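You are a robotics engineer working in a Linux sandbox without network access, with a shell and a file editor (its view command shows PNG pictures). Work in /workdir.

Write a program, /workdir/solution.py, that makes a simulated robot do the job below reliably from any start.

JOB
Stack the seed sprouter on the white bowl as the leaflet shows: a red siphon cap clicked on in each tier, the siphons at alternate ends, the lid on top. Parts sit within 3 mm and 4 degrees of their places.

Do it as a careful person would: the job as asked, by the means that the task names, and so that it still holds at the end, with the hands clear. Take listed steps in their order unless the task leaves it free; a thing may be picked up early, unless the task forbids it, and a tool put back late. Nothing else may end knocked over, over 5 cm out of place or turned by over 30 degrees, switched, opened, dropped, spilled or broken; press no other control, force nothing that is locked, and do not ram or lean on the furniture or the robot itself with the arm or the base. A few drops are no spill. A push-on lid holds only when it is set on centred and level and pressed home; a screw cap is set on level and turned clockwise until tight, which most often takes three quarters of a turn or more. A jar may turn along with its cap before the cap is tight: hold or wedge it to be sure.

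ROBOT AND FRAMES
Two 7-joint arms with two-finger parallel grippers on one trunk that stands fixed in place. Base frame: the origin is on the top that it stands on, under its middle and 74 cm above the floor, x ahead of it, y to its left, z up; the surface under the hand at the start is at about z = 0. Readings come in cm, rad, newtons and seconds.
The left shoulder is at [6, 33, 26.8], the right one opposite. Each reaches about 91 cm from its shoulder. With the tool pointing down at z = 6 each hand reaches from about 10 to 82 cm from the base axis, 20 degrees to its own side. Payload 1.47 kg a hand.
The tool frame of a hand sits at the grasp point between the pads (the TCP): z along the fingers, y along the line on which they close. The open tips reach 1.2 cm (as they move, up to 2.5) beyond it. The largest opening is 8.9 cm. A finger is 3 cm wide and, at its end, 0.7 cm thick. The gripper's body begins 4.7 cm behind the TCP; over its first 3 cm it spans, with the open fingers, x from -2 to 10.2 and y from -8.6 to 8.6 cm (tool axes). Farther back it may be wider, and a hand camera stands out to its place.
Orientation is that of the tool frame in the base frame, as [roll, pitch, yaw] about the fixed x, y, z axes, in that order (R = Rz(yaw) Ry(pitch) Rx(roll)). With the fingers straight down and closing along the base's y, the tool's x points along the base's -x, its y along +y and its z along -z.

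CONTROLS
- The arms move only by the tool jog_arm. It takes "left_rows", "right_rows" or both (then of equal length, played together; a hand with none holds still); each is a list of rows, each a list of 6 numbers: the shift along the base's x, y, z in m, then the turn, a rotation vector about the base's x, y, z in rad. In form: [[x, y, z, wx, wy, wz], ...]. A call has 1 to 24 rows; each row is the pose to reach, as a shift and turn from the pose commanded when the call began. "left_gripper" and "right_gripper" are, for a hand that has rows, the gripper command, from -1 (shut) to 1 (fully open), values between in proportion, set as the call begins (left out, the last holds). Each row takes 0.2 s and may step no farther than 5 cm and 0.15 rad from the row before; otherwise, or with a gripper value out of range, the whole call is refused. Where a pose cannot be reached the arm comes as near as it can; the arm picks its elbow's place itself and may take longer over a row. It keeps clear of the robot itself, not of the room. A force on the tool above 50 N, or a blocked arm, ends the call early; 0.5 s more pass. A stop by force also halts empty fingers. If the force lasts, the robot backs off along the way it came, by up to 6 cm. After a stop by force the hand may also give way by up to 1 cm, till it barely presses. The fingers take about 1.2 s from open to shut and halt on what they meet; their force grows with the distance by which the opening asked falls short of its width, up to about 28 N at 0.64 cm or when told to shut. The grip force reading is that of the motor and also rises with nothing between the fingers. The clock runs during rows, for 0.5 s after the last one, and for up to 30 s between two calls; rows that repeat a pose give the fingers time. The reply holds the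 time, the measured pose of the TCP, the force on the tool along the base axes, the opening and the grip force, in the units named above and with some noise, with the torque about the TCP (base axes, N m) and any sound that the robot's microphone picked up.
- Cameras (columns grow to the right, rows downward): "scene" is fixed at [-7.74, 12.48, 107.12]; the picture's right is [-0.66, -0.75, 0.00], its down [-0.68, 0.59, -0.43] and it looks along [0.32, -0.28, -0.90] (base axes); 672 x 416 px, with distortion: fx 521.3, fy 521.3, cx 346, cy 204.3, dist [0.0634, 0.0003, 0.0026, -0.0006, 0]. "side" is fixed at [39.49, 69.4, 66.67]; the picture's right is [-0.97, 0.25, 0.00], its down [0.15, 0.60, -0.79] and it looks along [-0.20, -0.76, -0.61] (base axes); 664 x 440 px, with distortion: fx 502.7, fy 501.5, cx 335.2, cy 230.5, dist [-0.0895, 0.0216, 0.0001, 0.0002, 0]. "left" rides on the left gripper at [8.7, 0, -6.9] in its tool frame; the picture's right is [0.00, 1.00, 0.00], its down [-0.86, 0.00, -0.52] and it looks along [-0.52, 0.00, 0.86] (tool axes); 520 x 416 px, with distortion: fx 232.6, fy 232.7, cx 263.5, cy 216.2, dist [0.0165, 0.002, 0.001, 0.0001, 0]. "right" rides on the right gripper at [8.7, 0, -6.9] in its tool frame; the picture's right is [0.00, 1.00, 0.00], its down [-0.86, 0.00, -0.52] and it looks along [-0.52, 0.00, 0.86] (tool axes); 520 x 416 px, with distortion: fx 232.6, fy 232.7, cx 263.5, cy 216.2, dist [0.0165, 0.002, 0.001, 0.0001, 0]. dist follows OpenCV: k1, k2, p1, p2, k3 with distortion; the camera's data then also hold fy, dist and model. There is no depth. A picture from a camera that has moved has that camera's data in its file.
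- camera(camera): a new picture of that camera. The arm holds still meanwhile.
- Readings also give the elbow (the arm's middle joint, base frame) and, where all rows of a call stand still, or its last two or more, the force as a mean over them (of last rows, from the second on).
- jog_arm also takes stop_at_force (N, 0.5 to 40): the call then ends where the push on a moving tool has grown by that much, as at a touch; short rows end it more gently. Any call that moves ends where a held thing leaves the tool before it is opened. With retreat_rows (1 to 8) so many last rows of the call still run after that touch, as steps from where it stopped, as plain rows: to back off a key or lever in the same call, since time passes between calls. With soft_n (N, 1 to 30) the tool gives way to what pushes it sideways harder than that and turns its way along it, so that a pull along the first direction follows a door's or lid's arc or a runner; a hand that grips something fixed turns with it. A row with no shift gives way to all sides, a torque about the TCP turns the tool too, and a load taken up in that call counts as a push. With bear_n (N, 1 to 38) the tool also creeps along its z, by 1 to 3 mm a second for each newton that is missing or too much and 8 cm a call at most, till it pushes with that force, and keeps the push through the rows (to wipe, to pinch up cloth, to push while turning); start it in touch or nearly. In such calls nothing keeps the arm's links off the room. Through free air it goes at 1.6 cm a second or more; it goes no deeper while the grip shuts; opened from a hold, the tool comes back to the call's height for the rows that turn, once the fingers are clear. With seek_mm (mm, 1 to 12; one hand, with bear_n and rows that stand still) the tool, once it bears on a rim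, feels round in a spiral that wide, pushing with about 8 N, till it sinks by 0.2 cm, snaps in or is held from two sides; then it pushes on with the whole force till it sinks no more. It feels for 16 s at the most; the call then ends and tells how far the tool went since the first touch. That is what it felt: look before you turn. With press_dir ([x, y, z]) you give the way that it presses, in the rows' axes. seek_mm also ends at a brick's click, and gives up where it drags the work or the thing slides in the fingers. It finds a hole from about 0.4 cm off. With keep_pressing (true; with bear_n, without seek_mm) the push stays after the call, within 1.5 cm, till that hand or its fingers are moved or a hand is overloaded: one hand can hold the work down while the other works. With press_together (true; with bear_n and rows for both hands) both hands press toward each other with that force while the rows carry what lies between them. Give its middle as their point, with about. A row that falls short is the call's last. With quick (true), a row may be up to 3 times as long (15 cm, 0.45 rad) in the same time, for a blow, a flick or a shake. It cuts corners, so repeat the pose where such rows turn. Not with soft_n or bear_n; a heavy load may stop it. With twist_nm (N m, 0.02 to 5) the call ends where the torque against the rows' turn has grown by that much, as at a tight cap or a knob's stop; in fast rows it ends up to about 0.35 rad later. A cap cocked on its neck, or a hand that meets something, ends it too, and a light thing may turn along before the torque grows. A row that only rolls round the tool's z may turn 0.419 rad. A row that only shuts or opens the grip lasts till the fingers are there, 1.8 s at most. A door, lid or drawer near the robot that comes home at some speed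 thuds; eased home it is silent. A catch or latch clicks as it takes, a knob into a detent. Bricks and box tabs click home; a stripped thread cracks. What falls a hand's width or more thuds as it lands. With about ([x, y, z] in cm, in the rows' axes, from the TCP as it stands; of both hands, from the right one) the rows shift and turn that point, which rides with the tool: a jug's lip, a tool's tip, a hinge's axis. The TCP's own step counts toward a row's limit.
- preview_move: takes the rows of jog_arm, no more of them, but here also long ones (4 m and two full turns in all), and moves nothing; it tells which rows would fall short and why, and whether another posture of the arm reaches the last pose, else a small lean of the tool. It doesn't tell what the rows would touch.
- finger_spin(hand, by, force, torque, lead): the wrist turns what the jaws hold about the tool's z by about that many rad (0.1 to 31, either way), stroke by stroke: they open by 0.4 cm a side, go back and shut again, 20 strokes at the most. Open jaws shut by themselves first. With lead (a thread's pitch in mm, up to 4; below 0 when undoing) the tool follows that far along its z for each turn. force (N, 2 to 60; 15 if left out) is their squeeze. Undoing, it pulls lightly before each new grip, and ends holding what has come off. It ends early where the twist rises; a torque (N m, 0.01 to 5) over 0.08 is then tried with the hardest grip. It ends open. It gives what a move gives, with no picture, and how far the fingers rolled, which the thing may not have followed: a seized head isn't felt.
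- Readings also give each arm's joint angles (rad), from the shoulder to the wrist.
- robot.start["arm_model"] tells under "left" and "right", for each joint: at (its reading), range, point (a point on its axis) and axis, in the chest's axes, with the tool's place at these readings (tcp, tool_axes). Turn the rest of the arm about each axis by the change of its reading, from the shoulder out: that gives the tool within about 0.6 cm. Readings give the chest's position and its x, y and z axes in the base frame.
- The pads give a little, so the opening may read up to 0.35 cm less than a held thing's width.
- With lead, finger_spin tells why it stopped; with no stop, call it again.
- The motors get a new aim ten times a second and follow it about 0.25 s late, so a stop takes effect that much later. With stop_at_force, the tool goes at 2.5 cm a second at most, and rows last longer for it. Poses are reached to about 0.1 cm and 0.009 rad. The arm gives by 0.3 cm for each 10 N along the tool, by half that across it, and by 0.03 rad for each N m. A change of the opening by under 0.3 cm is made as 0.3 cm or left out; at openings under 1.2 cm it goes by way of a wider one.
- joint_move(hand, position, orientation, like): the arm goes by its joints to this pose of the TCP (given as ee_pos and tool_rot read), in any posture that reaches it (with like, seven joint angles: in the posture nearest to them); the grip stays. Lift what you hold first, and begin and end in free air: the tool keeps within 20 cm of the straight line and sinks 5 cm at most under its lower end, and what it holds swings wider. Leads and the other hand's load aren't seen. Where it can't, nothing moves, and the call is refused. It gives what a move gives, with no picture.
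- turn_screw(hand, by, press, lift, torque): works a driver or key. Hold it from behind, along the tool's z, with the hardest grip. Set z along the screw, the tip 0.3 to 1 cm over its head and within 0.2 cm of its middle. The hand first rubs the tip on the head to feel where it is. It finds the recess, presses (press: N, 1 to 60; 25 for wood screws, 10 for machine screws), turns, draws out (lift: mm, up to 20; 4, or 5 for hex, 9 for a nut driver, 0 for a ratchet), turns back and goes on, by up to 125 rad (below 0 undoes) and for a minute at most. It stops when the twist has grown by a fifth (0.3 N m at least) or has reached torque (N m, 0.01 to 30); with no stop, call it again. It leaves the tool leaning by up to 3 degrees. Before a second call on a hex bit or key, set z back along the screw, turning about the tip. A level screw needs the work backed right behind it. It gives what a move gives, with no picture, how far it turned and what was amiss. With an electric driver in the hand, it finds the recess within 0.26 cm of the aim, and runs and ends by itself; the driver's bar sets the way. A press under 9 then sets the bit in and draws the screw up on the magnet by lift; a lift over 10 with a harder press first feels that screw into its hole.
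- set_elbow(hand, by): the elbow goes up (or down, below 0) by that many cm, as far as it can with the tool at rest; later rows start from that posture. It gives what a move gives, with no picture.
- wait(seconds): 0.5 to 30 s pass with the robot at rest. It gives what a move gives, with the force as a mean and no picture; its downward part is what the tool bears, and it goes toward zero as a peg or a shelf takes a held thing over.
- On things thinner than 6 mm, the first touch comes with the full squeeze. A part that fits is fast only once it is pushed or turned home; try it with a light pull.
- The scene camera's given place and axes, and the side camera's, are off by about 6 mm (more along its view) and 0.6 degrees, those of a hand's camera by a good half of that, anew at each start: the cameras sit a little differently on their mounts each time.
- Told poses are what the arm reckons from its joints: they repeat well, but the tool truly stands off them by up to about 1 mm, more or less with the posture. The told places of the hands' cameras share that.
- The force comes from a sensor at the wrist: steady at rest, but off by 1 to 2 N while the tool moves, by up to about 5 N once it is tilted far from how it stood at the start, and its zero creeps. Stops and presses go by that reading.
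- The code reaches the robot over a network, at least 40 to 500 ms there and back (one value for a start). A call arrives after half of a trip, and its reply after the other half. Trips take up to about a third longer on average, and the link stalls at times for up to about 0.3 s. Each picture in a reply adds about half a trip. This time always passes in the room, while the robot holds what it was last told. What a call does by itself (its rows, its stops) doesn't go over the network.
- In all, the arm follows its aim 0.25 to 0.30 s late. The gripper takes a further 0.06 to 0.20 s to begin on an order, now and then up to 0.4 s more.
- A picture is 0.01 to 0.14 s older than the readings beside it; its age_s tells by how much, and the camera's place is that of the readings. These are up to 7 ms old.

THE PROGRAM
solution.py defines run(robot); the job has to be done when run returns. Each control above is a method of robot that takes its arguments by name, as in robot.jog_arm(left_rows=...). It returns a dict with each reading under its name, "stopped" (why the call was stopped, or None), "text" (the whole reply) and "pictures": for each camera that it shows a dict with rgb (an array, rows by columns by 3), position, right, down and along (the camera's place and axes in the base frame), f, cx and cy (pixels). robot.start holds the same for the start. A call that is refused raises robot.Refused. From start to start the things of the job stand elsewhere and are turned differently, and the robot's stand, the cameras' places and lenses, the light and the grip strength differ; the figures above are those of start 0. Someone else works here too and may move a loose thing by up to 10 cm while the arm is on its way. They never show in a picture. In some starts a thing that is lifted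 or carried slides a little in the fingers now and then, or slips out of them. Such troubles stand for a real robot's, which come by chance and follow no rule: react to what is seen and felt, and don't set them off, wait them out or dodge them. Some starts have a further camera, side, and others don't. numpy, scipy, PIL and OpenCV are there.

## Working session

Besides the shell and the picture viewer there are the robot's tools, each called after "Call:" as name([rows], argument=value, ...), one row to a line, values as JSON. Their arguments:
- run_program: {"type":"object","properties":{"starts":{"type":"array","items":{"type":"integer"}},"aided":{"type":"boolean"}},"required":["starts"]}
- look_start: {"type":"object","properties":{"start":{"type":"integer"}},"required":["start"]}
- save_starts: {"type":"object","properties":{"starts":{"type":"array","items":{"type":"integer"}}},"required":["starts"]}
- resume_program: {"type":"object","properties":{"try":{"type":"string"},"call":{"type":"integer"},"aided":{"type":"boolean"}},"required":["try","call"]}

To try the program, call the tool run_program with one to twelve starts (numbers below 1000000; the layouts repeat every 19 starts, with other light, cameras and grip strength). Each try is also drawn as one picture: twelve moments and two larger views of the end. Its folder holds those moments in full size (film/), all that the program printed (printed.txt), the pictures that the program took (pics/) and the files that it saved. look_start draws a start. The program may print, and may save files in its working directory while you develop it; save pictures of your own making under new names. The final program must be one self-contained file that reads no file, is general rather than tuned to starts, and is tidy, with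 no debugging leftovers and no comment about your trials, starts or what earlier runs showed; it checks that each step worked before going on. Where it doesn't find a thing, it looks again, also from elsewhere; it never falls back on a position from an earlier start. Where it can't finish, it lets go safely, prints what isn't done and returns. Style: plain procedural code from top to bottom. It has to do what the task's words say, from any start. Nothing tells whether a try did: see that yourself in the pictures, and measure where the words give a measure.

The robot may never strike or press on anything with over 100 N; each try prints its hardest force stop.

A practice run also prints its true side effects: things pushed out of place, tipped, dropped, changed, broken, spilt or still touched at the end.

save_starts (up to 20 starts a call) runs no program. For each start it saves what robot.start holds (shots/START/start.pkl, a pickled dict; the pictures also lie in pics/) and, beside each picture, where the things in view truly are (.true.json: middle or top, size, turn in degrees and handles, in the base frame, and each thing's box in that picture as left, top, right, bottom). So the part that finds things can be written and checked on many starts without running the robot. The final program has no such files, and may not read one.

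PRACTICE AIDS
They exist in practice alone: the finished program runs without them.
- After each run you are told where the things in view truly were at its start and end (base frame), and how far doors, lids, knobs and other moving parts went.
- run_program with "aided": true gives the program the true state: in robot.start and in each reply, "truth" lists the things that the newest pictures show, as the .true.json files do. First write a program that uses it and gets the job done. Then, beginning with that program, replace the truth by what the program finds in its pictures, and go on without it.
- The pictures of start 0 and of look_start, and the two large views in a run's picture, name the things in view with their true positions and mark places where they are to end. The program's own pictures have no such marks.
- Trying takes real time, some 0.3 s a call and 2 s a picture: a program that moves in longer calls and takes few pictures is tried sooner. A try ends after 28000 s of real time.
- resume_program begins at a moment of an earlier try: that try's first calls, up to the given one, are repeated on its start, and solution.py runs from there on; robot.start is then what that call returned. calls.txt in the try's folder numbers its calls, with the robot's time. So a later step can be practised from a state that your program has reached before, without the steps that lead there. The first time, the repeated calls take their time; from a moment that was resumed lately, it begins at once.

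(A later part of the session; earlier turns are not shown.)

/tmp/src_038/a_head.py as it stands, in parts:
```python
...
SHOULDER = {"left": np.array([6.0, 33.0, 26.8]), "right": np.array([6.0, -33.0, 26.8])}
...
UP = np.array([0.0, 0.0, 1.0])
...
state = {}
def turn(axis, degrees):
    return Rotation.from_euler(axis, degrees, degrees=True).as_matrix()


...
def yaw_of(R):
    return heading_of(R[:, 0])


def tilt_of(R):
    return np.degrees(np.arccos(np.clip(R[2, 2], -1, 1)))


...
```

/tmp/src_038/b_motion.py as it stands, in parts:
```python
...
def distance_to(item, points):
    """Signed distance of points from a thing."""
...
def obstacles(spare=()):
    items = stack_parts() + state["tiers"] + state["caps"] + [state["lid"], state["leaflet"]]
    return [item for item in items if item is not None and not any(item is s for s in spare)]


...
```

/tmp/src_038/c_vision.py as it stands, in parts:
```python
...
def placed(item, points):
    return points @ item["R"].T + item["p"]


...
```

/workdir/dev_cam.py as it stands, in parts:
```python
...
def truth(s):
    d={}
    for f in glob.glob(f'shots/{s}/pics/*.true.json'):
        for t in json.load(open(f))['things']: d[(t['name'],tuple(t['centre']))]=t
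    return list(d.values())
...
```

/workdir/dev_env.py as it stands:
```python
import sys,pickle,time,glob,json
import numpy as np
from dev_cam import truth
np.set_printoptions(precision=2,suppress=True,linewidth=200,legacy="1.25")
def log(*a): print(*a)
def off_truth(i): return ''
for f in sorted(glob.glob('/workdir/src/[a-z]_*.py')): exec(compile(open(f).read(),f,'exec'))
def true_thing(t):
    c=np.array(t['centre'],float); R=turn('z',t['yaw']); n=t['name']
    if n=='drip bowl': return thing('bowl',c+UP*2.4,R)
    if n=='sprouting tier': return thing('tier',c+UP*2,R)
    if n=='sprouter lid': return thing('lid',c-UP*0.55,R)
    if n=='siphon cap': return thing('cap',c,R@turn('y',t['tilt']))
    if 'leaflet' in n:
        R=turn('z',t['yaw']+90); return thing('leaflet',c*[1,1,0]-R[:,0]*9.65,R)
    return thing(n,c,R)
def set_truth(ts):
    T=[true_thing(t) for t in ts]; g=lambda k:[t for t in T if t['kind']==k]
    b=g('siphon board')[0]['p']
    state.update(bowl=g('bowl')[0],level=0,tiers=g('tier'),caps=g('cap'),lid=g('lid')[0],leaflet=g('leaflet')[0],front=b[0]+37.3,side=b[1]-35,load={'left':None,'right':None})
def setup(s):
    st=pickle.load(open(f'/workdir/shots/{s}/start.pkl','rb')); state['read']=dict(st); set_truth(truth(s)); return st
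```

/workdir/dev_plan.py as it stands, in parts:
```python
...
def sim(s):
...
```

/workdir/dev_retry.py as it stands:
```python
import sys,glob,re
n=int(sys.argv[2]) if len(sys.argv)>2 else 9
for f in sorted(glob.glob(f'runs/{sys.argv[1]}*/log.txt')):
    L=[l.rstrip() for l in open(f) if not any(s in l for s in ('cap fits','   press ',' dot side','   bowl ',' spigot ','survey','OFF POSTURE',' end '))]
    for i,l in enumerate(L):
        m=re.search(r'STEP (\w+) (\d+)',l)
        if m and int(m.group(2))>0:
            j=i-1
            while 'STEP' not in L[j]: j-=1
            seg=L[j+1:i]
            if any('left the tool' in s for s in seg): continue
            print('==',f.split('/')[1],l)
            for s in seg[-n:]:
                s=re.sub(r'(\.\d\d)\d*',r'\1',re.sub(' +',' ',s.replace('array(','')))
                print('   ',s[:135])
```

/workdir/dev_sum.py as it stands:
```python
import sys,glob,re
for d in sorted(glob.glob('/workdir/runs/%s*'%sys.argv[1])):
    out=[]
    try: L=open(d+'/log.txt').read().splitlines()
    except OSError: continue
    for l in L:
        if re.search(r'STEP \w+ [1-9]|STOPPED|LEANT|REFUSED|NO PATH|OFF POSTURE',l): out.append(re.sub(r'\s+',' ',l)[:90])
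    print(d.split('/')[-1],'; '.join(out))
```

Call:
run_program(starts=[1001,1002,1003,1004,1005,1006,1007,1008,1009,1010,1011,1012])

```text
start 1001: the program ran to its end; ended at 629 s after 483 calls; force stops 0; side effects: none; picture: runs/040_start1001/film.png
truly, at the start (base frame, cm): drip bowl middle [35.5, 3.7, 2.4], turned 23.0 degrees; sprouting tier middle [39.8, 21.6, 2.9], turned 11.0 degrees; sprouting tier middle [36.2, 37.7, 2.9], turned 125.0 degrees; sprouting tier middle [41.8, -13.5, 2.9], turned -170.0 degrees; sprouter lid middle [42.1, -28.8, 2.4], turned -86.0 degrees; siphon cap middle [27.7, -13.4, 2.0], turned -90.0 degrees; siphon cap middle [30.7, -21.8, 1.8], turned -136.0 degrees; siphon cap middle [20.8, -25.8, 0.9], turned 70.0 degrees; tray board middle [38.5, 28.1, 0.5], turned -79.0 degrees; siphon board middle [36.9, -19.4, 0.5], turned -90.0 degrees; sprouter leaflet middle [62.4, 0.5, 13.3], turned -87.0 degrees
truly, at the end (base frame, cm): drip bowl middle [35.6, 3.7, 2.4], turned 23.0 degrees; sprouting tier middle [35.6, 3.8, 9.6], turned -156.0 degrees; sprouting tier middle [35.6, 3.9, 13.0], turned 23.0 degrees; sprouting tier middle [35.6, 3.7, 6.2], turned 24.0 degrees; sprouter lid middle [35.6, 3.9, 15.9], turned 23.0 degrees; siphon cap middle [40.0, 5.7, 6.1], turned -29.0 degrees; siphon cap middle [31.2, 1.9, 9.5], turned 171.0 degrees; siphon cap middle [40.0, 5.8, 12.9], turned -167.0 degrees; tray board middle [38.5, 28.1, 0.5], turned -79.0 degrees; siphon board middle [36.9, -19.4, 0.5], turned -90.0 degrees
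The sprouter is stacked.
cpu 17.1

start 1002: the program ran to its end; ended at 634 s after 442 calls; force stops 0; side effects: none; picture: runs/040_start1002/film.png
truly, at the start (base frame, cm): drip bowl middle [27.2, -4.8, 2.4], turned 41.0 degrees; sprouting tier middle [33.1, 12.8, 2.9], turned -3.0 degrees; sprouting tier middle [31.9, 30.9, 2.9], turned 8.0 degrees; sprouting tier middle [36.6, -23.0, 2.9], turned 94.0 degrees; sprouter lid middle [39.6, -42.8, 2.3], turned 134.0 degrees; siphon cap middle [25.2, -24.3, 1.8], turned -7.0 degrees; siphon cap middle [22.7, -29.4, 2.0], turned -90.0 degrees; siphon cap middle [24.2, -37.5, 1.8], turned 52.0 degrees; sprouter leaflet middle [56.0, -4.6, 13.3], turned -90.0 degrees; tray board middle [33.5, 19.3, 0.5], turned -93.0 degrees; siphon board middle [31.9, -29.4, 0.5], turned -90.0 degrees
truly, at the end (base frame, cm): drip bowl middle [27.2, -4.8, 2.4], turned 41.0 degrees; sprouting tier middle [27.2, -4.8, 9.6], turned -139.0 degrees; sprouting tier middle [27.3, -4.9, 13.0], turned 42.0 degrees; sprouting tier middle [27.2, -4.8, 6.2], turned 41.0 degrees; sprouter lid middle [27.3, -4.9, 15.9], turned -138.0 degrees; siphon cap middle [30.8, -1.7, 6.1], turned 9.0 degrees; siphon cap middle [23.6, -8.0, 9.5], turned -126.0 degrees; siphon cap middle [30.9, -1.7, 12.9], turned 99.0 degrees; siphon board middle [31.9, -29.4, 0.5], turned -90.0 degrees; tray board middle [33.5, 19.3, 0.5], turned -93.0 degrees; sprouter leaflet middle [56.0, -4.6, 13.3], turned -90.0 degrees
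The sprouter is stacked.
cpu 14.1

start 1003: the program ran to its end; ended at 1084 s after 677 calls; force stops 0; side effects: none; picture: runs/040_start1003/film.png
truly, at the start (base frame, cm): drip bowl middle [29.4, 4.6, 2.4], turned -94.0 degrees; sprouting tier middle [27.5, 20.8, 2.9], turned -177.0 degrees; sprouting tier middle [27.9, 41.4, 2.9], turned 46.0 degrees; sprouting tier middle [34.1, -13.6, 2.9], turned -7.0 degrees; sprouter lid middle [34.5, -29.4, 2.4], turned -30.0 degrees; siphon cap middle [23.0, -7.8, 1.8], turned -33.0 degrees; siphon cap middle [22.9, -15.8, 1.8], turned -128.0 degrees; siphon cap middle [17.1, -21.2, 0.9], turned -83.0 degrees; sprouter leaflet middle [57.8, 3.6, 13.3], turned -89.0 degrees; siphon board middle [30.4, -19.8, 0.5], turned -97.0 degrees; tray board middle [29.9, 31.1, 0.5], turned -88.0 degrees
truly, at the end (base frame, cm): drip bowl middle [29.4, 4.6, 2.4], turned -94.0 degrees; sprouting tier middle [29.4, 4.6, 9.6], turned 86.0 degrees; sprouting tier middle [29.4, 4.6, 13.0], turned -94.0 degrees; sprouting tier middle [29.4, 4.6, 6.2], turned -94.0 degrees; sprouter lid middle [29.4, 4.6, 15.9], turned 85.0 degrees; siphon cap middle [29.1, -0.2, 6.1], turned 13.0 degrees; siphon cap middle [29.8, 9.4, 9.5], turned 58.0 degrees; siphon cap middle [29.0, -0.2, 12.9], turned 108.0 degrees; tray board middle [29.9, 31.1, 0.5], turned -88.0 degrees; siphon board middle [30.4, -19.8, 0.5], turned -97.0 degrees
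The sprouter is stacked.
cpu 29.5

start 1004: the program ran to its end; ended at 745 s after 480 calls; force stops 0; side effects: none; picture: runs/040_start1004/film.png
truly, at the start (base frame, cm): drip bowl middle [35.8, -2.3, 2.4], turned -109.0 degrees; sprouting tier middle [39.3, 16.0, 2.9], turned -1.0 degrees; sprouting tier middle [41.8, 34.0, 2.9], turned 63.0 degrees; sprouting tier middle [41.0, -20.0, 2.9], turned -2.0 degrees; sprouter lid middle [42.7, -37.4, 2.4], turned -151.0 degrees; siphon cap middle [29.0, -14.1, 1.8], turned -174.0 degrees; siphon cap middle [28.6, -26.2, 2.0], turned -92.0 degrees; siphon cap middle [28.5, -30.2, 1.8], turned -5.0 degrees; sprouter leaflet middle [61.9, -0.8, 13.3], turned -90.0 degrees; tray board middle [39.4, 22.6, 0.5], turned -91.0 degrees; siphon board middle [37.8, -26.5, 0.5], turned -92.0 degrees
truly, at the end (base frame, cm): drip bowl middle [35.8, -2.3, 2.4], turned -109.0 degrees; sprouting tier middle [35.8, -2.3, 9.6], turned 72.0 degrees; sprouting tier middle [35.8, -2.4, 13.0], turned -108.0 degrees; sprouting tier middle [35.8, -2.4, 6.2], turned -109.0 degrees; sprouter lid middle [35.7, -2.3, 15.9], turned -108.0 degrees; siphon cap middle [34.3, -6.9, 6.1], turned 65.0 degrees; siphon cap middle [37.3, 2.2, 9.5], turned -127.0 degrees; siphon cap middle [34.3, -6.9, 12.9], turned -127.0 degrees; siphon board middle [37.8, -26.5, 0.5], turned -92.0 degrees; tray board middle [39.4, 22.6, 0.5], turned -91.0 degrees
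The sprouter is stacked.
cpu 17.9

start 1005: the program ran to its end; ended at 803 s after 575 calls; force stops 0; side effects: none; picture: runs/040_start1005/film.png
truly, at the start (base frame, cm): drip bowl middle [34.1, 2.1, 2.4], turned -145.0 degrees; sprouting tier middle [32.4, 21.4, 2.9], turned 160.0 degrees; sprouting tier middle [38.2, 36.2, 2.9], turned -11.0 degrees; sprouting tier middle [35.2, -16.6, 2.9], turned 0.0 degrees; sprouter lid middle [35.7, -32.5, 2.4], turned 146.0 degrees; siphon cap middle [23.2, -11.9, 1.8], turned 41.0 degrees; siphon cap middle [23.0, -23.3, 2.0], turned -90.0 degrees; siphon cap middle [15.0, -27.2, 0.9], turned -174.0 degrees; siphon board middle [32.2, -23.3, 0.5], turned -90.0 degrees; sprouter leaflet middle [57.5, 4.8, 13.3], turned -90.0 degrees; tray board middle [32.5, 25.8, 0.5], turned -97.0 degrees
truly, at the end (base frame, cm): drip bowl middle [34.1, 2.1, 2.4], turned -145.0 degrees; sprouting tier middle [34.2, 2.0, 9.6], turned 35.0 degrees; sprouting tier middle [34.1, 2.1, 13.0], turned -144.0 degrees; sprouting tier middle [34.1, 2.1, 6.2], turned -145.0 degrees; sprouter lid middle [34.0, 2.0, 15.9], turned -145.0 degrees; siphon cap middle [38.1, 4.8, 9.5], turned -32.0 degrees; siphon cap middle [30.2, -0.7, 12.9], turned -131.0 degrees; tray board middle [32.5, 25.8, 0.5], turned -97.0 degrees; siphon board middle [32.2, -23.3, 0.5], turned -90.0 degrees
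The sprouter is stacked.
cpu 24.5

start 1006: the program ran to its end; ended at 994 s after 672 calls; force stops 0; side effects: none; picture: runs/040_start1006/film.png
truly, at the start (base frame, cm): drip bowl middle [24.8, 7.6, 2.4], turned 94.0 degrees; sprouting tier middle [27.0, 24.6, 2.9], turned -11.0 degrees; sprouting tier middle [29.5, 37.5, 2.9], turned -11.0 degrees; sprouting tier middle [29.9, -12.8, 2.9], turned 0.0 degrees; sprouter lid middle [29.9, -26.0, 2.4], turned 0.0 degrees; siphon cap middle [17.9, -10.3, 1.8], turned -173.0 degrees; siphon cap middle [17.7, -19.4, 2.0], turned -90.0 degrees; siphon cap middle [11.4, -21.1, 0.9], turned -89.0 degrees; sprouter leaflet middle [52.6, 9.9, 13.3], turned -90.0 degrees; siphon board middle [26.9, -19.4, 0.5], turned -90.0 degrees; tray board middle [28.3, 31.0, 0.5], turned -101.0 degrees
truly, at the end (base frame, cm): drip bowl middle [24.8, 7.6, 2.4], turned 94.0 degrees; sprouting tier middle [24.8, 7.5, 9.6], turned -86.0 degrees; sprouting tier middle [24.8, 7.6, 13.0], turned 93.0 degrees; sprouting tier middle [24.8, 7.5, 6.2], turned 94.0 degrees; sprouter lid middle [24.8, 7.6, 15.9], turned 93.0 degrees; siphon cap middle [24.5, 12.3, 6.1], turned 136.0 degrees; siphon cap middle [25.1, 2.7, 9.5], turned -128.0 degrees; siphon cap middle [24.6, 12.3, 12.9], turned 32.0 degrees; tray board middle [28.3, 31.0, 0.5], turned -101.0 degrees; siphon board middle [26.9, -19.4, 0.5], turned -90.0 degrees; sprouter leaflet middle [52.6, 9.9, 13.3], turned -90.0 degrees
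The sprouter is stacked.
cpu 23.9

start 1007: the program ran to its end; ended at 767 s after 565 calls; force stops 0; side effects: none; picture: runs/040_start1007/film.png
truly, at the start (base frame, cm): drip bowl middle [23.4, -9.1, 2.4], turned -172.0 degrees; sprouting tier middle [25.7, 9.5, 2.9], turned -138.0 degrees; sprouting tier middle [34.6, 24.0, 2.9], turned -13.0 degrees; sprouting tier middle [29.9, -27.8, 2.9], turned 0.0 degrees; sprouter lid middle [36.8, -45.2, 2.4], turned -164.0 degrees; siphon cap middle [17.7, -28.4, 2.0], turned -90.0 degrees; siphon cap middle [19.0, -32.3, 1.8], turned 22.0 degrees; siphon cap middle [16.7, -36.2, 1.8], turned 101.0 degrees; sprouter leaflet middle [51.9, -10.1, 13.3], turned -93.0 degrees; siphon board middle [26.9, -34.4, 0.5], turned -90.0 degrees; tray board middle [27.7, 14.5, 0.5], turned -102.0 degrees
truly, at the end (base frame, cm): drip bowl middle [23.4, -9.1, 2.4], turned -172.0 degrees; sprouting tier middle [23.4, -9.1, 9.6], turned 8.0 degrees; sprouting tier middle [23.3, -9.1, 13.0], turned -172.0 degrees; sprouting tier middle [23.4, -9.1, 6.2], turned -172.0 degrees; sprouter lid middle [23.4, -9.0, 15.9], turned -172.0 degrees; siphon cap middle [18.7, -9.8, 6.1], turned -54.0 degrees; siphon cap middle [28.2, -8.5, 9.5], turned -13.0 degrees; siphon cap middle [18.6, -9.7, 12.9], turned -60.0 degrees; siphon board middle [26.9, -34.4, 0.5], turned -90.0 degrees; sprouter leaflet middle [51.9, -10.1, 13.3], turned -93.0 degrees; tray board middle [27.7, 14.5, 0.5], turned -102.0 degrees
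The sprouter is stacked.
cpu 20.9

start 1008: the program ran to its end; ended at 616 s after 477 calls; force stops 0; side effects: none; picture: runs/040_start1008/film.png
truly, at the start (base frame, cm): drip bowl middle [32.2, 5.1, 2.4], turned -122.0 degrees; sprouting tier middle [34.6, 23.4, 2.9], turned -3.0 degrees; sprouting tier middle [35.3, 36.6, 2.9], turned -3.0 degrees; sprouting tier middle [34.9, -12.8, 2.9], turned 0.0 degrees; sprouter lid middle [40.2, -32.7, 2.3], turned 108.0 degrees; siphon cap middle [22.9, -10.2, 1.8], turned -130.0 degrees; siphon cap middle [22.7, -19.4, 2.0], turned -90.0 degrees; siphon cap middle [26.9, -23.8, 1.8], turned -1.0 degrees; sprouter leaflet middle [57.8, 2.4, 13.3], turned -88.0 degrees; siphon board middle [31.9, -19.4, 0.5], turned -90.0 degrees; tray board middle [35.0, 30.0, 0.5], turned -93.0 degrees
truly, at the end (base frame, cm): drip bowl middle [32.3, 5.1, 2.4], turned -122.0 degrees; sprouting tier middle [32.3, 5.1, 9.6], turned 58.0 degrees; sprouting tier middle [32.3, 5.1, 13.0], turned -122.0 degrees; sprouting tier middle [32.3, 5.0, 6.2], turned -123.0 degrees; sprouter lid middle [32.2, 5.1, 15.9], turned -122.0 degrees; siphon cap middle [29.7, 1.0, 6.1], turned 56.0 degrees; siphon cap middle [34.9, 9.1, 9.5], turned -24.0 degrees; siphon cap middle [29.7, 1.0, 12.9], turned -129.0 degrees; tray board middle [35.0, 30.0, 0.5], turned -93.0 degrees; siphon board middle [31.9, -19.4, 0.5], turned -90.0 degrees
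The sprouter is stacked.
cpu 16.8

start 1009: the program ran to its end; ended at 1114 s after 629 calls; force stops 0; side effects: none; picture: runs/040_start1009/film.png
truly, at the start (base frame, cm): drip bowl middle [40.4, -4.9, 2.4], turned 72.0 degrees; sprouting tier middle [36.6, 13.7, 2.9], turned 0.0 degrees; sprouting tier middle [32.2, 28.8, 2.9], turned 46.0 degrees; sprouting tier middle [39.9, -22.8, 2.9], turned 0.0 degrees; sprouter lid middle [43.1, -39.7, 2.4], turned 108.0 degrees; siphon cap middle [29.3, -24.1, 1.8], turned 12.0 degrees; siphon cap middle [28.1, -32.3, 1.8], turned -153.0 degrees; siphon cap middle [22.8, -35.8, 1.1], turned -156.0 degrees; sprouter leaflet middle [62.0, -8.0, 13.3], turned -88.0 degrees; siphon board middle [36.9, -29.4, 0.5], turned -90.0 degrees; tray board middle [36.6, 20.3, 0.5], turned -90.0 degrees
truly, at the end (base frame, cm): drip bowl middle [40.4, -4.9, 2.4], turned 72.0 degrees; sprouting tier middle [40.4, -4.8, 9.6], turned -108.0 degrees; sprouting tier middle [40.4, -4.9, 13.0], turned 72.0 degrees; sprouting tier middle [40.4, -4.8, 6.2], turned 73.0 degrees; sprouter lid middle [40.4, -4.9, 15.9], turned 72.0 degrees; siphon cap middle [41.8, -0.2, 6.1], turned -101.0 degrees; siphon cap middle [38.9, -9.4, 9.5], turned -122.0 degrees; siphon cap middle [41.8, -0.3, 12.9], turned -103.0 degrees; siphon board middle [36.9, -29.4, 0.5], turned -90.0 degrees; tray board middle [36.6, 20.3, 0.5], turned -90.0 degrees
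The sprouter is stacked.
cpu 28.1

start 1010: the program ran to its end; ended at 737 s after 472 calls; force stops 0; side effects: none; picture: runs/040_start1010/film.png
truly, at the start (base frame, cm): drip bowl middle [38.8, -7.0, 2.4], turned -170.0 degrees; sprouting tier middle [34.8, 10.2, 2.9], turned -8.0 degrees; sprouting tier middle [36.9, 30.9, 2.9], turned -105.0 degrees; sprouting tier middle [39.9, -22.8, 2.9], turned 0.0 degrees; sprouter lid middle [43.2, -41.3, 2.4], turned -57.0 degrees; siphon cap middle [29.0, -20.4, 1.8], turned 62.0 degrees; siphon cap middle [27.7, -29.4, 2.0], turned -90.0 degrees; siphon cap middle [20.6, -35.3, 0.9], turned 68.0 degrees; sprouter leaflet middle [62.8, -2.1, 13.3], turned -90.0 degrees; siphon board middle [36.9, -29.4, 0.5], turned -90.0 degrees; tray board middle [37.8, 19.9, 0.5], turned -93.0 degrees
truly, at the end (base frame, cm): drip bowl middle [38.8, -7.0, 2.4], turned -170.0 degrees; sprouting tier middle [38.7, -7.0, 9.6], turned 10.0 degrees; sprouting tier middle [38.7, -7.1, 13.0], turned -170.0 degrees; sprouting tier middle [38.8, -7.1, 6.2], turned -170.0 degrees; sprouter lid middle [38.8, -7.0, 15.9], turned 10.0 degrees; siphon cap middle [34.0, -7.9, 6.1], turned 103.0 degrees; siphon cap middle [43.5, -6.2, 9.5], turned -113.0 degrees; siphon cap middle [34.0, -7.9, 12.9], turned -123.0 degrees; siphon board middle [36.9, -29.4, 0.5], turned -90.0 degrees; tray board middle [37.8, 19.9, 0.5], turned -93.0 degrees
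The sprouter is stacked.
cpu 17.3

start 1011: the program ran to its end; ended at 773 s after 515 calls; force stops 0; side effects: none; picture: runs/040_start1011/film.png
truly, at the start (base frame, cm): drip bowl middle [33.4, 5.2, 2.4], turned 113.0 degrees; sprouting tier middle [37.0, 22.6, 2.9], turned -2.0 degrees; sprouting tier middle [41.7, 40.7, 2.9], turned 73.0 degrees; sprouting tier middle [39.9, -12.8, 2.9], turned 0.0 degrees; sprouter lid middle [42.6, -28.3, 2.4], turned -82.0 degrees; siphon cap middle [27.6, -9.3, 1.8], turned -87.0 degrees; siphon cap middle [29.5, -17.8, 1.8], turned -26.0 degrees; siphon cap middle [23.1, -21.6, 1.1], turned -171.0 degrees; siphon board middle [36.9, -19.4, 0.5], turned -90.0 degrees; tray board middle [37.3, 29.2, 0.5], turned -92.0 degrees; sprouter leaflet middle [62.5, 13.1, 13.3], turned -92.0 degrees
truly, at the end (base frame, cm): drip bowl middle [33.4, 5.1, 2.4], turned 113.0 degrees; sprouting tier middle [33.6, 5.2, 9.6], turned -67.0 degrees; sprouting tier middle [33.6, 5.2, 13.0], turned 112.0 degrees; sprouting tier middle [33.5, 5.2, 6.2], turned 113.0 degrees; sprouter lid middle [33.5, 5.1, 15.9], turned -68.0 degrees; siphon cap middle [31.7, 9.6, 6.1], turned 83.0 degrees; siphon cap middle [35.4, 0.8, 9.5], turned -71.0 degrees; siphon cap middle [31.8, 9.6, 12.9], turned 111.0 degrees; tray board middle [37.3, 29.2, 0.5], turned -92.0 degrees; siphon board middle [36.9, -19.4, 0.5], turned -90.0 degrees; sprouter leaflet middle [62.5, 13.1, 13.3], turned -92.0 degrees
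The sprouter is stacked.
cpu 19.0

start 1012: the program ran to its end; ended at 750 s after 463 calls; force stops 0; side effects: none; picture: runs/040_start1012/film.png
truly, at the start (base frame, cm): drip bowl middle [36.8, 4.9, 2.4], turned -73.0 degrees; sprouting tier middle [33.8, 25.0, 2.9], turned 169.0 degrees; sprouting tier middle [44.7, 39.6, 2.9], turned 170.0 degrees; sprouting tier middle [39.9, -12.8, 2.9], turned 0.0 degrees; sprouter lid middle [42.4, -30.6, 2.4], turned 69.0 degrees; siphon cap middle [27.7, -13.4, 2.0], turned -90.0 degrees; siphon cap middle [30.8, -20.3, 1.8], turned 79.0 degrees; siphon cap middle [22.1, -29.7, 0.8], turned 57.0 degrees; sprouter leaflet middle [63.2, 1.0, 13.3], turned -91.0 degrees; tray board middle [39.0, 30.6, 0.5], turned -100.0 degrees; siphon board middle [36.9, -19.4, 0.5], turned -90.0 degrees
truly, at the end (base frame, cm): drip bowl middle [36.8, 4.9, 2.4], turned -73.0 degrees; sprouting tier middle [36.8, 4.9, 9.6], turned 107.0 degrees; sprouting tier middle [36.8, 4.9, 13.0], turned -73.0 degrees; sprouting tier middle [36.8, 4.9, 6.2], turned -73.0 degrees; sprouter lid middle [36.8, 4.9, 15.9], turned 107.0 degrees; siphon cap middle [38.3, 0.3, 6.1], turned -94.0 degrees; siphon cap middle [35.4, 9.5, 9.5], turned -86.0 degrees; siphon cap middle [38.2, 0.3, 12.9], turned 178.0 degrees; tray board middle [39.0, 30.6, 0.5], turned -100.0 degrees; siphon board middle [36.9, -19.4, 0.5], turned -90.0 degrees
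The sprouter is stacked.
cpu 13.7
```

```bash
cd /workdir; python dev_sum.py 040 | sed -e 's/OFF POSTURE[^;]*/OP/g' | cut -c1-300; grep -E "UNSETTLED|LEANT" runs/040*/log.txt | cut -c1-200; python dev_retry.py 040 9 | grep -v " stack \["; cat dev_plan.py
```

```text
040_start1001 
040_start1002 
040_start1003 [183 286s] STEP fit_siphon 1 level 1; [482 759s] STEP fit_siphon 1 level 3
040_start1004 
040_start1005 [385 544s] STOPPED joint_move stopped (right hand): the held thing left the tool; the comm; [407 570s] STEP fit_siphon 1 level 3
040_start1006 [449 649s] STEP fit_siphon 1 level 3; [499 725s] STEP fit_siphon 2 level 3
040_start1007 [313 427s] STOPPED joint_move stopped (left hand): the held thing left the tool; the comma; [333 451s] STEP stack_tier 1 level 2
040_start1008 [75 104s] OP
040_start1009 [407 710s] STEP fit_siphon 1 level 3; [443 774s] STEP fit_siphon 2 level 3
040_start1010 [467 728s] OP
040_start1011 
040_start1012 
== 040_start1003 [183 286s] STEP fit_siphon 1 level 1
    [151 240s] cap [ 34.19 -13.6 1.9 ] [0. 0. 1.] found 0.98 0.06
    [151 240s] cap plan ('right', 0.45, None, [0. , 0. , 2.3]), [ 0., 0., -1.]), [ 0.6 , -0.2 , -0. , 2.67, 0. , 0.67, -1.75]))
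    [155 246s] cap from hover [ 0. -0.04 -0.01] found 1.0
    [160 256s] lowered [ 0.01 -0.1 -0.06] [ 0. -0.4 0.2] False
    [161 257s] shut 0.0 [-0.1 -0.3 0. ] [0.07 0. 2.24]
== 040_start1003 [482 759s] STEP fit_siphon 1 level 3
    [451 710s] cap [ 17.14 -21.09 0.86] [-0.16 0.99 0. ] found 0.76 0.05
    [454 715s] cap [ 17.13 -21.12 0.82] [ 0.14 -0.99 0. ] found 0.79 0.04
    [454 715s] cap plan ('left', 9.3, 15, [-0.2, -0. , 2.1]), [ 0.97, -0. , 0.26]), [ 1.34, 0.3 , 0.02, 2.16, 0.02, 0.42, -0.08]))
    [458 722s] cap from hover [ 0.01 -0.01 -0. ] found 0.92
    [460 729s] lowered [-0.01 0.01 0.71] [ 0.5 0. -0.7] True
== 040_start1006 [449 649s] STEP fit_siphon 1 level 3
    [404 585s] cap [ 11.41 -21.05 0.84] [-0.01 1. 0. ] found 0.93 0.08
    [404 585s] cap plan ('right', 4.77, 60, [-0.1 , 0. , 2.65]), [ 0.87, 0. , -0.5 ]), [ 1.37, -0.48, -0.01, 2.9 , -0.12, 1.24, -0.15]))
    [413 598s] cap from hover [ 0.02 0.02 -0.01] found 1.0
    [415 606s] lowered [-0.04 -0.02 -0.02] [-0.3 0.3 0.3] False
    [416 607s] shut 1.66 [-0.3 0.2 0.4] [-0.1 0. 2.62]
== 040_start1006 [499 725s] STEP fit_siphon 2 level 3
    [457 663s] cap [ 13.55 -11.38 1.88] [0. 0. 1.] found 0.69 0.16
    [460 668s] cap [ 13.47 -11.35 1.28] [0. 0. 1.] found 0.81 0.05
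    [460 668s] cap plan ('left', 10.51, -30, [-0.35, 0. , 2.55]), [-0.87, 0. , 0.5 ]), [ 0.64, 1. , 0.69, 1.37, 0.1 , 1.74, -2.38]))
    [471 687s] cap from hover [ 0.06 0. -0. ] found 0.77
    [475 696s] lowered [ 0.01 -0.04 0.58] [0.5 0.4 0. ] True
== 040_start1009 [407 710s] STEP fit_siphon 1 level 3
    [376 658s] cap [ 22.71 -35.87 1.19] [0. 0. 1.] found 0.92 0.06
    [376 658s] cap plan ('left', 12.59, 50, [-0.2 , 0. , 2.65]), [0.64, 0. , 0.77]), [1.01, 0.97, 0.18, 1.12, 0.63, 1.1 , 1.33]))
    [380 667s] cap from hover [ 0.04 0.03 -0.05] found 1.0
    [385 678s] lowered [ 0.03 -0.01 0.74] [-1.6 1.7 -0.7] True
== 040_start1009 [443 774s] STEP fit_siphon 2 level 3
    [415 727s] cap [ 22.7 -35.89 1.14] [0. 0. 1.] found 0.97 0.06
    [415 727s] cap plan ('left', 15.81, 50, [-0.2 , 0. , 2.65]), [0.64, 0. , 0.77]), [0.96, 0.72, 0.33, 1.63, 0.75, 0.49, 1.6 ]))
    [419 734s] cap from hover [ 0.03 0.02 -0.05] found 1.0
    [421 742s] lowered [ 0.03 -0.02 0.8 ] [-2.1 1.4 -0.8] True
from dev_env import *
import dev_env
def log(*a): pass
dev_env.log=log
def setq(hand,q):
    state['read'][hand+'_joint angles']=list(q); state['read'][other(hand)+'_joint angles']=list(PARKED)
STAT=[]
def go(plan,load=None,gap=3):
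    h=plan['hand']
    state['read'][other(h)+'_joint angles']=list(PARKED)
    q0=joints(h); path=find_path(h,plan['posture'],gap,load)
    setq(h,plan['posture'])
    if path is None: return 'NOPATH'
    if load is None: return len(path)
    line=np.vstack([np.linspace(a,b,15) for a,b in zip([q0]+path,path)]); tcp,tool=forward(h,line)[:2]; tip=tcp+2.4*tool[:,:,2]
    L=np.linalg.norm(np.diff(tip,axis=0),axis=1).sum(); STAT.append((load['kind']+('R' if 'way' not in plan else ''),tip[:,2].max(),L,len(path)))
    return '%d z%.0f L%.0f'%(len(path),tip[:,2].max(),L)
def carry(pl,make,gap):
    h=pl['hand']; state['load'][h]=pl['load']; p2=make(); b=go(p2,pl['load'],gap); state['load'][h]=None
    return p2,b
def sim(s):
    setup(s); state.update(failed=[],places=[],clicked=0,astray=None,unreached={'left':[],'right':[]})
    [c.update(sure=True) for c in state['caps']]; setq('right',LOOKOUT); out=[]; t0=time.time()
    for level in range(3):
        caps=np.mean([c['p'] for c in state['caps']],0)
        t=min(state['tiers'],key=lambda t:np.linalg.norm(t['p']-caps))
        pl=cheapest(tray_plan(t,h) for h in HANDS)
        if not pl: out.append('T:FAIL'); 
        else:
            a=go(pl); forget(t)
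            p2,b=carry(pl,lambda:choose(pl['hand'],seat_options(pl['load']),0.3),0.3)
            out.append('T%s%.1f(%s,%s)'%(pl['hand'][0],pl['cost'],a,b))
        forget(t); state['places'].append({**t,'p':t['p']-UP*4}); state['level']+=1
        cap=min(state['caps'],key=lambda c:np.linalg.norm(c['p']-stack_top()['p']))
        txt='C%d:'%round(tilt_of(cap['R']))
        for k in range(4):
            pl=cheapest(direct_plan(cap,h) for h in HANDS) or regrasp_plan(cap)
            if not pl: txt+='FAIL'; break
            a=go(pl); forget(cap)
            if 'then' not in pl:
                p2,b=carry(pl,lambda:choose(pl['hand'],seat_options(pl['load']),1.7),1.7)
                txt+='D%s%.1f(%s,%s)'%(pl['hand'][0],pl['cost'],a,b); break
            pl['load']=squared(pl['load']); p2,b=carry(pl,lambda:set_down_plan(pl['hand'],pl['load'],pl["then"],cap,pl["spots"]),1.7)
            lean=np.degrees(np.arctan2(pl['route'][0][1][2,0],-pl['route'][0][1][2,2]))
            txt+='%s%s[%.0f>%d%s]%.1f(%s,%s) '%('S' if upright_lean(squared(pl['load'])['R'][:,2]).round()==pl['then'] and pl['gap']<3.5 else 'L',pl['hand'][0],lean,pl['then'],'e' if pl['gap']>3.5 else 's' if abs(pl['load']['R'][1,2])>0.2 else '',pl['cost'],a,b)
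            p,R=p2['route'][0]; cap=thing('cap',p+R@pl['load']['p'],R@pl['load']['R']); cap['sure']=True; state['caps'].append(cap)
        forget(cap); out.append(txt)
    pl=cheapest(tray_plan(state['lid'],h) for h in HANDS)
    if pl:
        a=go(pl); forget(state['lid']); p2,b=carry(pl,lambda:choose(pl['hand'],seat_options(pl['load']),2.3),2.3)
    out.append('Lid%s%.1f(%s,%s)'%(pl['hand'][0],pl['cost'],a,b) if pl else 'Lid:FAIL')
    print(s,' | '.join(out),'%.0fs'%(time.time()-t0),flush=True)
if __name__=='__main__':
    for s in map(int,sys.argv[1:]): sim(s)
    for k in('tier','capR','cap','lid'):
        a=np.array([s[1:] for s in STAT if s[0]==k]); print(k,len(a),*[np.percentile(a[:,i],[50,75,90,100]) for i in range(3)])
```

```bash
cd /workdir && cat dev_env.py; ls shots | tr '\n' ' '; sed -n 150,300p src/b_motion.py
```

```text
import sys,pickle,time,glob,json
import numpy as np
from dev_cam import truth
np.set_printoptions(precision=2,suppress=True,linewidth=200,legacy="1.25")
def log(*a): print(*a)
def off_truth(i): return ''
for f in sorted(glob.glob('/workdir/src/[a-z]_*.py')): exec(compile(open(f).read(),f,'exec'))
def true_thing(t):
    c=np.array(t['centre'],float); R=turn('z',t['yaw']); n=t['name']
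    if n=='drip bowl': return thing('bowl',c+UP*2.4,R)
    if n=='sprouting tier': return thing('tier',c+UP*2,R)
    if n=='sprouter lid': return thing('lid',c-UP*0.55,R)
    if n=='siphon cap': return thing('cap',c,R@turn('y',t['tilt']))
    if 'leaflet' in n:
        R=turn('z',t['yaw']+90); return thing('leaflet',c*[1,1,0]-R[:,0]*9.65,R)
    return thing(n,c,R)
def set_truth(ts):
    T=[true_thing(t) for t in ts]; g=lambda k:[t for t in T if t['kind']==k]
    b=g('siphon board')[0]['p']
    state.update(bowl=g('bowl')[0],level=0,tiers=g('tier'),caps=g('cap'),lid=g('lid')[0],leaflet=g('leaflet')[0],front=b[0]+37.3,side=b[1]-35,load={'left':None,'right':None})
def setup(s):
    st=pickle.load(open(f'/workdir/shots/{s}/start.pkl','rb')); state['read']=dict(st); set_truth(truth(s)); return st
0 1 10 11 12 13 14 15 16 17 18 19 2 20 21 22 23 24 25 26 27 28 29 3 30 31 32 33 34 35 36 37 38 4 5 6 7 8 9 
def tier_seat(level):
    """Where the tier of this level belongs: the siphons lie at alternate ends."""
    bowl = state["bowl"]
    return thing("tier", bowl["p"] + UP * TIER_RISE * (level + 1), bowl["R"] @ turn("z", 180 * level))


def obstacles(spare=()):
    items = stack_parts() + state["tiers"] + state["caps"] + [state["lid"], state["leaflet"]]
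    return [item for item in items if item is not None and not any(item is s for s in spare)]


def ball_gaps(centres, radii, balls):
    gaps = cdist(centres.reshape(-1, 3), balls[:, :3]) - balls[:, 3]
    return gaps.min(1).reshape(centres.shape[:2]) - radii


def clearances(hand, q, gap, load, items, floor, partner=PARKED):
    """For each posture, the room to spare toward each thing in turn; below 0 it comes too near."""
    centres, radii, room, links = robot_balls(hand, q, gap, load)
    moving = links >= 1
    C, r = centres[:, moving], radii[moving] + room[moving]
    ground = np.maximum(np.where(room[moving] > 0.35, BOARD, -1.0), floor)
    front = state["front"] - C[..., 0]
    shelf = np.maximum(front - SHELF_DEPTH, 0.9 * (SHELF_HEIGHT - C[..., 2]) + 0.4 * (front - SHELF_DEPTH))
    spaces = [space - r for space in (C[..., 2] - ground, C[..., 1] - state["side"], front, shelf)]
    spaces += [distance_to(item, C) - r for item in items]
    rest, rest_radii = robot_balls(other(hand), partner, WIDE)[:2]
    slim = radii - LOW_SLACK * (centres[..., 2] < 3.0) * (links == 7)
    spaces += [ball_gaps(C, slim[:, moving] + SELF_ROOM, balls) for balls in (POST_BALLS, np.c_[rest[0], rest_radii])]
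    for top in SHOULDER.values():
        v = centres[:, links == 7] - top
        spaces.append(np.maximum(np.hypot(v[..., 0], v[..., 1]) - FOOT_ROOM, v[..., 2]) - slim[:, links == 7])
    for near, far, margin in ((links <= 1, links >= 4, SELF_ROOM), ((links == 2) | (links == 3), links >= 5, 0.5),
                              (links == 4, links == 7, 0.5)):
        gaps = np.linalg.norm(centres[:, near, None] - centres[:, None, far], axis=3)
        spaces.append((gaps - radii[near, None] - slim[:, None, far]).min(2) - margin)
    return np.stack([space.min(1) for space in spaces], 1)


def best_postures(hand, routes, gap, load, spare, floor):
    """Routes are lists of tool poses that lie a short straight move apart.

    Gives the cost of each route (inf: not to be done) and the posture at its last pose.
    """
    places = np.array([[p for p, _ in route] for route in routes])
    axes = np.array([[R for _, R in route] for route in routes])
    q = first_guesses(hand, places[:, 0], axes[:, 0])
    owner = np.repeat(np.arange(len(routes)), q.shape[1])
    q = q.reshape(-1, 7)
    cost = np.zeros(len(q))
    for k in range(places.shape[1]):
        q, good = inverse(hand, places[owner, k], axes[owner, k], q, 12 if k else 25)
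        if k == 0:
            q = np.where(np.arange(7) % 2 == 0, (q + np.pi) % (2 * np.pi) - np.pi, q)
        good &= ((q > JOINT_MIN + JOINT_SPARE) & (q < JOINT_MAX - JOINT_SPARE)).all(1)
        good &= np.linalg.norm((forward(hand, q)[2][:, 5] - SHOULDER[hand])[:, :2], axis=1) > 9
        q, owner, cost = q[good], owner[good], cost[good]
        if not len(q):
            break
        room = clearances(hand, q, gap, load, obstacles(spare), floor).min(1)
        awkward = (np.maximum(np.abs(q) - [1.6, 9, 0, 2.9, 0, 9, 2.3], 0) @ [4, 0, 0.6, 3, 0.4, 0, 1]
                   + np.maximum([0, 0, 0, 0.9, 0, 0.35, 0] - np.abs(q), 0) @ [0, 0, 0, 4, 0, 3, 0])
        cost += (awkward + 1.5 * np.maximum(1 - room, 0)) / places.shape[1]
        q, owner, cost = q[room > 0], owner[room > 0], cost[room > 0]
    cost += (0.15 if state["load"][hand] is None else 0.5) * np.abs(q - joints(hand)).max(1, initial=0)
    for posture in state["unreached"][hand]:
        cost += 3.0 * (np.abs(q - posture).max(1, initial=0) < 0.25)
    costs, postures = np.full(len(routes), np.inf), np.zeros((len(routes), 7))
    for i in np.argsort(-cost):
        costs[owner[i]], postures[owner[i]] = cost[i], q[i]
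    return costs, postures


def choose(hand, options, gap, load=None, spare=(), floor=-0.5):
    """The cheapest of these options (each has a cost and a route) that the hand can do, with its posture, or None."""
    options = sorted(options, key=lambda option: option["cost"])
    best = None
    for k in range(0, len(options), 24):
        batch = options[k:k + 24]
        if best and batch[0]["cost"] + 0.4 > best["cost"]:
            break
        costs, postures = best_postures(hand, [option["route"] for option in batch], gap, load, spare, floor)
        for option, cost, posture in zip(batch, costs + [option["cost"] for option in batch], postures):
            if cost < (best["cost"] if best else np.inf):
                best = {**option, "cost": cost, "hand": hand, "posture": posture}
    return best


def cheapest(plans):
    return min((plan for plan in plans if plan), key=lambda plan: plan["cost"], default=None)


def lowest(p, R, gap, load=None):
    """The height of the lowest point of a hand and its load."""
    balls = hand_balls(gap) if load is None else np.vstack([hand_balls(gap), load_balls(load)])
    return (p[2] + balls[:, :3] @ R[2] - balls[:, 3] - balls[:, 4]).min()


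def travel_height(load):
    return LOW_HEIGHT if load is not None and load["kind"] == "cap" else SAFE_HEIGHT


def hover_over(p, R, gap, load, height=SAFE_HEIGHT, way=UP):
    """The pose over this one from which the hand may travel."""
    return p + way * max(3.0, height + 0.8 - lowest(p, R, gap, load)), R


def line_between(a, b):
    return np.linspace(a, b, int(np.abs(b - a)[:6].max() / 0.06 + np.abs(b - a)[6] / 0.15) + 3)


def simple_paths(hand, start, goal):
    """Paths to try first: straight, round a corner (some joints move first, or last), or with the hand higher."""
    paths = [[goal]]
    for first in ([1], [1, 3, 5], [0, 2, 4, 6], [0, 2, 3, 4, 5, 6]):
        via = np.where(np.isin(np.arange(7), first), goal, start)
        if forward(hand, via)[1][0, 2, 2] < -0.75:
            paths.append([via, goal])
    tcp, tool = forward(hand, np.array([start, goal]))[:2]
    for higher in (4, 8, 14):
        (a, b), good = inverse(hand, tcp + UP * higher, tool, np.array([start, goal]), 20)
        if good.all() and (np.array([a, b]) > JOINT_MIN).all() and (np.array([a, b]) < JOINT_MAX).all():
            paths += [[a, goal], [b, goal], [a, b, goal]]
    return paths


def arched_paths(hand, start, goal):
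    """Paths on which the tool goes in a flat arch, over or round what is in its way."""
    tcp = forward(hand, np.array([start, goal]))[0]
    bulges = np.array([(x, 0, z) for x in (0, -7, -14, 7) for z in (1.5, 4, 7, 11, 16)])
    paths = []
    for count in (1, 2, 3, 5):
        share = np.arange(1, count + 1)[:, None] / (count + 1)
        line = np.tile(start + share * (goal - start), (len(bulges), 1))
        places = tcp[0] + share * (tcp[1] - tcp[0]) + bulges[:, None] * np.minimum(1.5 * np.sin(np.pi * share), 1)
        vias, good = inverse(hand, places.reshape(-1, 3), forward(hand, line)[1], line, 20)
        good &= ((vias > JOINT_MIN + JOINT_SPARE) & (vias < JOINT_MAX - JOINT_SPARE)).all(1)
        paths += [[*path, goal] for path in vias.reshape(-1, count, 7)[good.reshape(-1, count).all(1)]]
    return paths


def loftiness(hand, postures):
    """How high and how long a path carries a thing."""
    return sum((forward(hand, np.linspace(a, b, 7))[0][:, 2] ** 2).mean() * (1 + np.abs(b - a).max())
               for a, b in zip(postures, postures[1:]))


def find_path(hand, goal, gap, load):
    """Postures to pass through on the way to goal, or None.  A load is carried by a short, low way."""
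    start = joints(hand)
```

```bash
cd /workdir && cat > dev_rand.py <<'E'
import dev_plan as P
from dev_plan import *
base_setup=P.setup
def pts(t):
    if t['kind']=='cap': return t['p'][None]+np.array([[x,y,0] for x in(-1.1,0,1.1) for y in(-1.1,0,1.1)])
    g=np.array([[x,y,-0.4] for x in np.linspace(-7.5,7.5,16) for y in np.linspace(-5,5,11)])
    return placed(t,g)
def free(t,m):
    for o in obstacles([t]):
        a=pts(t)
        if o['kind']=='leaflet':
            if distance_to(o,a*[1,1,0]+UP*0.5).min()<m: return False
        elif cdist(a[:,:2],pts(o)[:,:2]).min()<m: return False
    a=pts(t)[:,:2]
    return min(np.linalg.norm(a-s[:2],axis=1).min() for s in SHOULDER.values())>8.5 and np.linalg.norm(a,axis=1).min()>9
def rsetup(s):
    base_setup(s%19); rng=np.random.default_rng(s)
    board=[true_thing(t) for t in truth(s%19) if t['name']=='siphon board'][0]
    for t in state['caps']+state['tiers']+[state['lid'],state['bowl']]:
        old=dict(t)
        for k in range(60):
            reach={'cap':3,'bowl':10 if s%3==0 else 4}.get(t['kind'],3)
            d=rng.uniform(-1,1,2)*reach
            if np.linalg.norm(d)>reach: continue
            t['p']=old['p']+[*d,0]; t['R']=turn('z',rng.uniform(0,360))
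            if t['kind']=='cap':
                tilt=rng.choice([0,90,180],p=[.2,.65,.15]); t['R']=t['R']@turn('y',tilt)
                on=t['p'][0]>board['p'][0]-11.2
                t['p'][2]=0.9*on+(0.85 if tilt==90 else 1.1)
            if free(t,0.8): break
        else: t.update(old)
P.setup=rsetup
if __name__=='__main__':
    for s in range(int(sys.argv[1]),int(sys.argv[2])):
        try: P.sim(s)
        except Exception as e: print(s,'EXC',repr(e),flush=True)
E
(OMP_NUM_THREADS=1 timeout 560 python dev_rand.py 0 100 > /tmp/r1.txt 2>&1 &) ; OMP_NUM_THREADS=1 timeout 560 python dev_rand.py 100 200 > /tmp/r2.txt 2>&1; sleep 2; cat /tmp/r1.txt /tmp/r2.txt | wc -l; cat /tmp/r1.txt /tmp/r2.txt | grep -E "FAIL|EXC|NOPATH" | cut -c1-420
```

```text
137
```

```bash
cd /workdir && head -2 /tmp/r1.txt | cut -c1-600; python - <<'E'
import re
L=open('/tmp/r1.txt').read().splitlines()+open('/tmp/r2.txt').read().splitlines()
import collections
cnt=collections.Counter()
for l in L:
    parts=l.split(' | ')
    for p in parts:
        m=re.search(r'(T|Lid)[rl]([\d.]+)',p)
        if m and float(m.group(2))>8: print(l.split()[0],p)
        if p.startswith('C'):
            n=len(re.findall(r'[SL][rl]\[',p)); cnt[n]+=1
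            if not re.search(r'D[rl]',p): print(l.split()[0],p)
print(cnt)
E
```

```text
0 Tl1.4(2,3 z11 L28) | C180:Ll[60>-30]10.5(2,2 z8 L12) Sr[-30>60]3.5(1,2 z8 L18) Sr[-15>-15]1.1(2,1 z7 L2) Sr[-15>-15]0.3(1,1 z7 L2)  | Tr2.4(1,1 z17 L33) | C90:Sr[-30>60]3.5(1,2 z8 L19) Sr[-15>-15]1.1(2,1 z7 L2) Sr[-15>-15]0.3(1,1 z7 L2) Sr[-15>-15]0.3(1,1 z7 L2)  | Tr1.7(3,2 z19 L42) | C0:Sr[-40>-40]3.4(1,1 z7 L16) Dl2.3(2,3 z21 L29) | Lidr1.1(2,2 z27 L47) 15s
1 Tr0.3(1,1 z11 L13) | C180:Ll[60>-30]10.5(2,2 z8 L19) Sl[-40>50]3.4(2,2 z13 L24) Dl1.1(2,1 z14 L19) | Tl0.2(1,1 z14 L13) | C90:Sr[-40>50]4.7(1,2 z8 L21) Dr0.6(2,1 z17 L21) | Tr0.2(1,1 z18 L28) | C90:Sr[-40>50]4.2(2,2 z8 L21) Dr0.6(2,2 z21 L25) | Lidr0.4(1,1 z27 L38) 9s
0 C180:Ll[60>-30]10.5(2,2 z8 L12) Sr[-30>60]3.5(1,2 z8 L18) Sr[-15>-15]1.1(2,1 z7 L2) Sr[-15>-15]0.3(1,1 z7 L2) 
0 C90:Sr[-30>60]3.5(1,2 z8 L19) Sr[-15>-15]1.1(2,1 z7 L2) Sr[-15>-15]0.3(1,1 z7 L2) Sr[-15>-15]0.3(1,1 z7 L2) 
116 C180:Lr[-15>-15e]17.0(1,1 z7 L14) Lr[0>0e]15.6(1,1 z7 L2) Lr[0>0e]15.5(1,1 z7 L2) Lr[0>0e]15.5(1,1 z7 L2) 
Counter({2: 183, 1: 159, 0: 65, 4: 3, 3: 1})
```

```bash
cd /workdir && grep -h "^116 " /tmp/r2.txt | cut -c1-500; cat > /tmp/t.py <<'E'
from dev_rand import *
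for s in (0,116):
    rsetup(s)
    print(s)
    for t in obstacles(): print('  ',t['kind'],t['p'],round(yaw_of(t['R'])),round(tilt_of(t['R'])))
    print(state['front'],state['side'])
E
PYTHONPATH=.:$PYTHONPATH python /tmp/t.py
```

```text
116 Tr0.3(1,1 z11 L23) | C180:Lr[-15>-15e]17.0(1,1 z7 L14) Lr[0>0e]15.6(1,1 z7 L2) Lr[0>0e]15.5(1,1 z7 L2) Lr[0>0e]15.5(1,1 z7 L2)  | Tr0.4(2,2 z14 L26) | C90:Sr[-40>50]3.8(2,2 z10 L35) Dr0.6(2,2 z17 L19) | Tr0.9(1,1 z17 L32) | C0:Sr[-30>-30]2.3(2,1 z7 L25) Dr0.9(2,2 z21 L20) | Lidr0.4(1,1 z27 L35) 11s
0
   bowl [ 14.57 -12.38   4.8 ] 54 0
   tier [26.72 10.38  4.9 ] -138 0
   tier [35.4  25.13  4.9 ] 140 0
   tier [ 28.83 -27.23   4.9 ] 122 0
   cap [ 18.34 -27.02   2.  ] 16 180
   cap [ 20.48 -34.15   1.75] -49 90
   cap [ 15.5  -36.66   1.1 ] 10 0
   lid [ 37.54 -47.7    1.85] -60 0
   leaflet [42.26 -9.49  0.  ] -3 0
64.19999999999999 -69.4
116
   bowl [40.51 -7.32  4.8 ] 160 0
   tier [39.29 14.53  4.9 ] -141 0
   tier [29.96 30.41  4.9 ] -122 0
   tier [ 41.34 -21.63   4.9 ] 167 0
   cap [ 27.33 -21.84   2.  ] 165 180
   cap [ 28.15 -31.71   1.75] 108 90
   cap [ 21.68 -35.79   1.1 ] 114 0
   lid [ 41.7  -41.2    1.85] -123 0
   leaflet [52.36 -8.34  0.  ] 2 0
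74.19999999999999 -64.4
```

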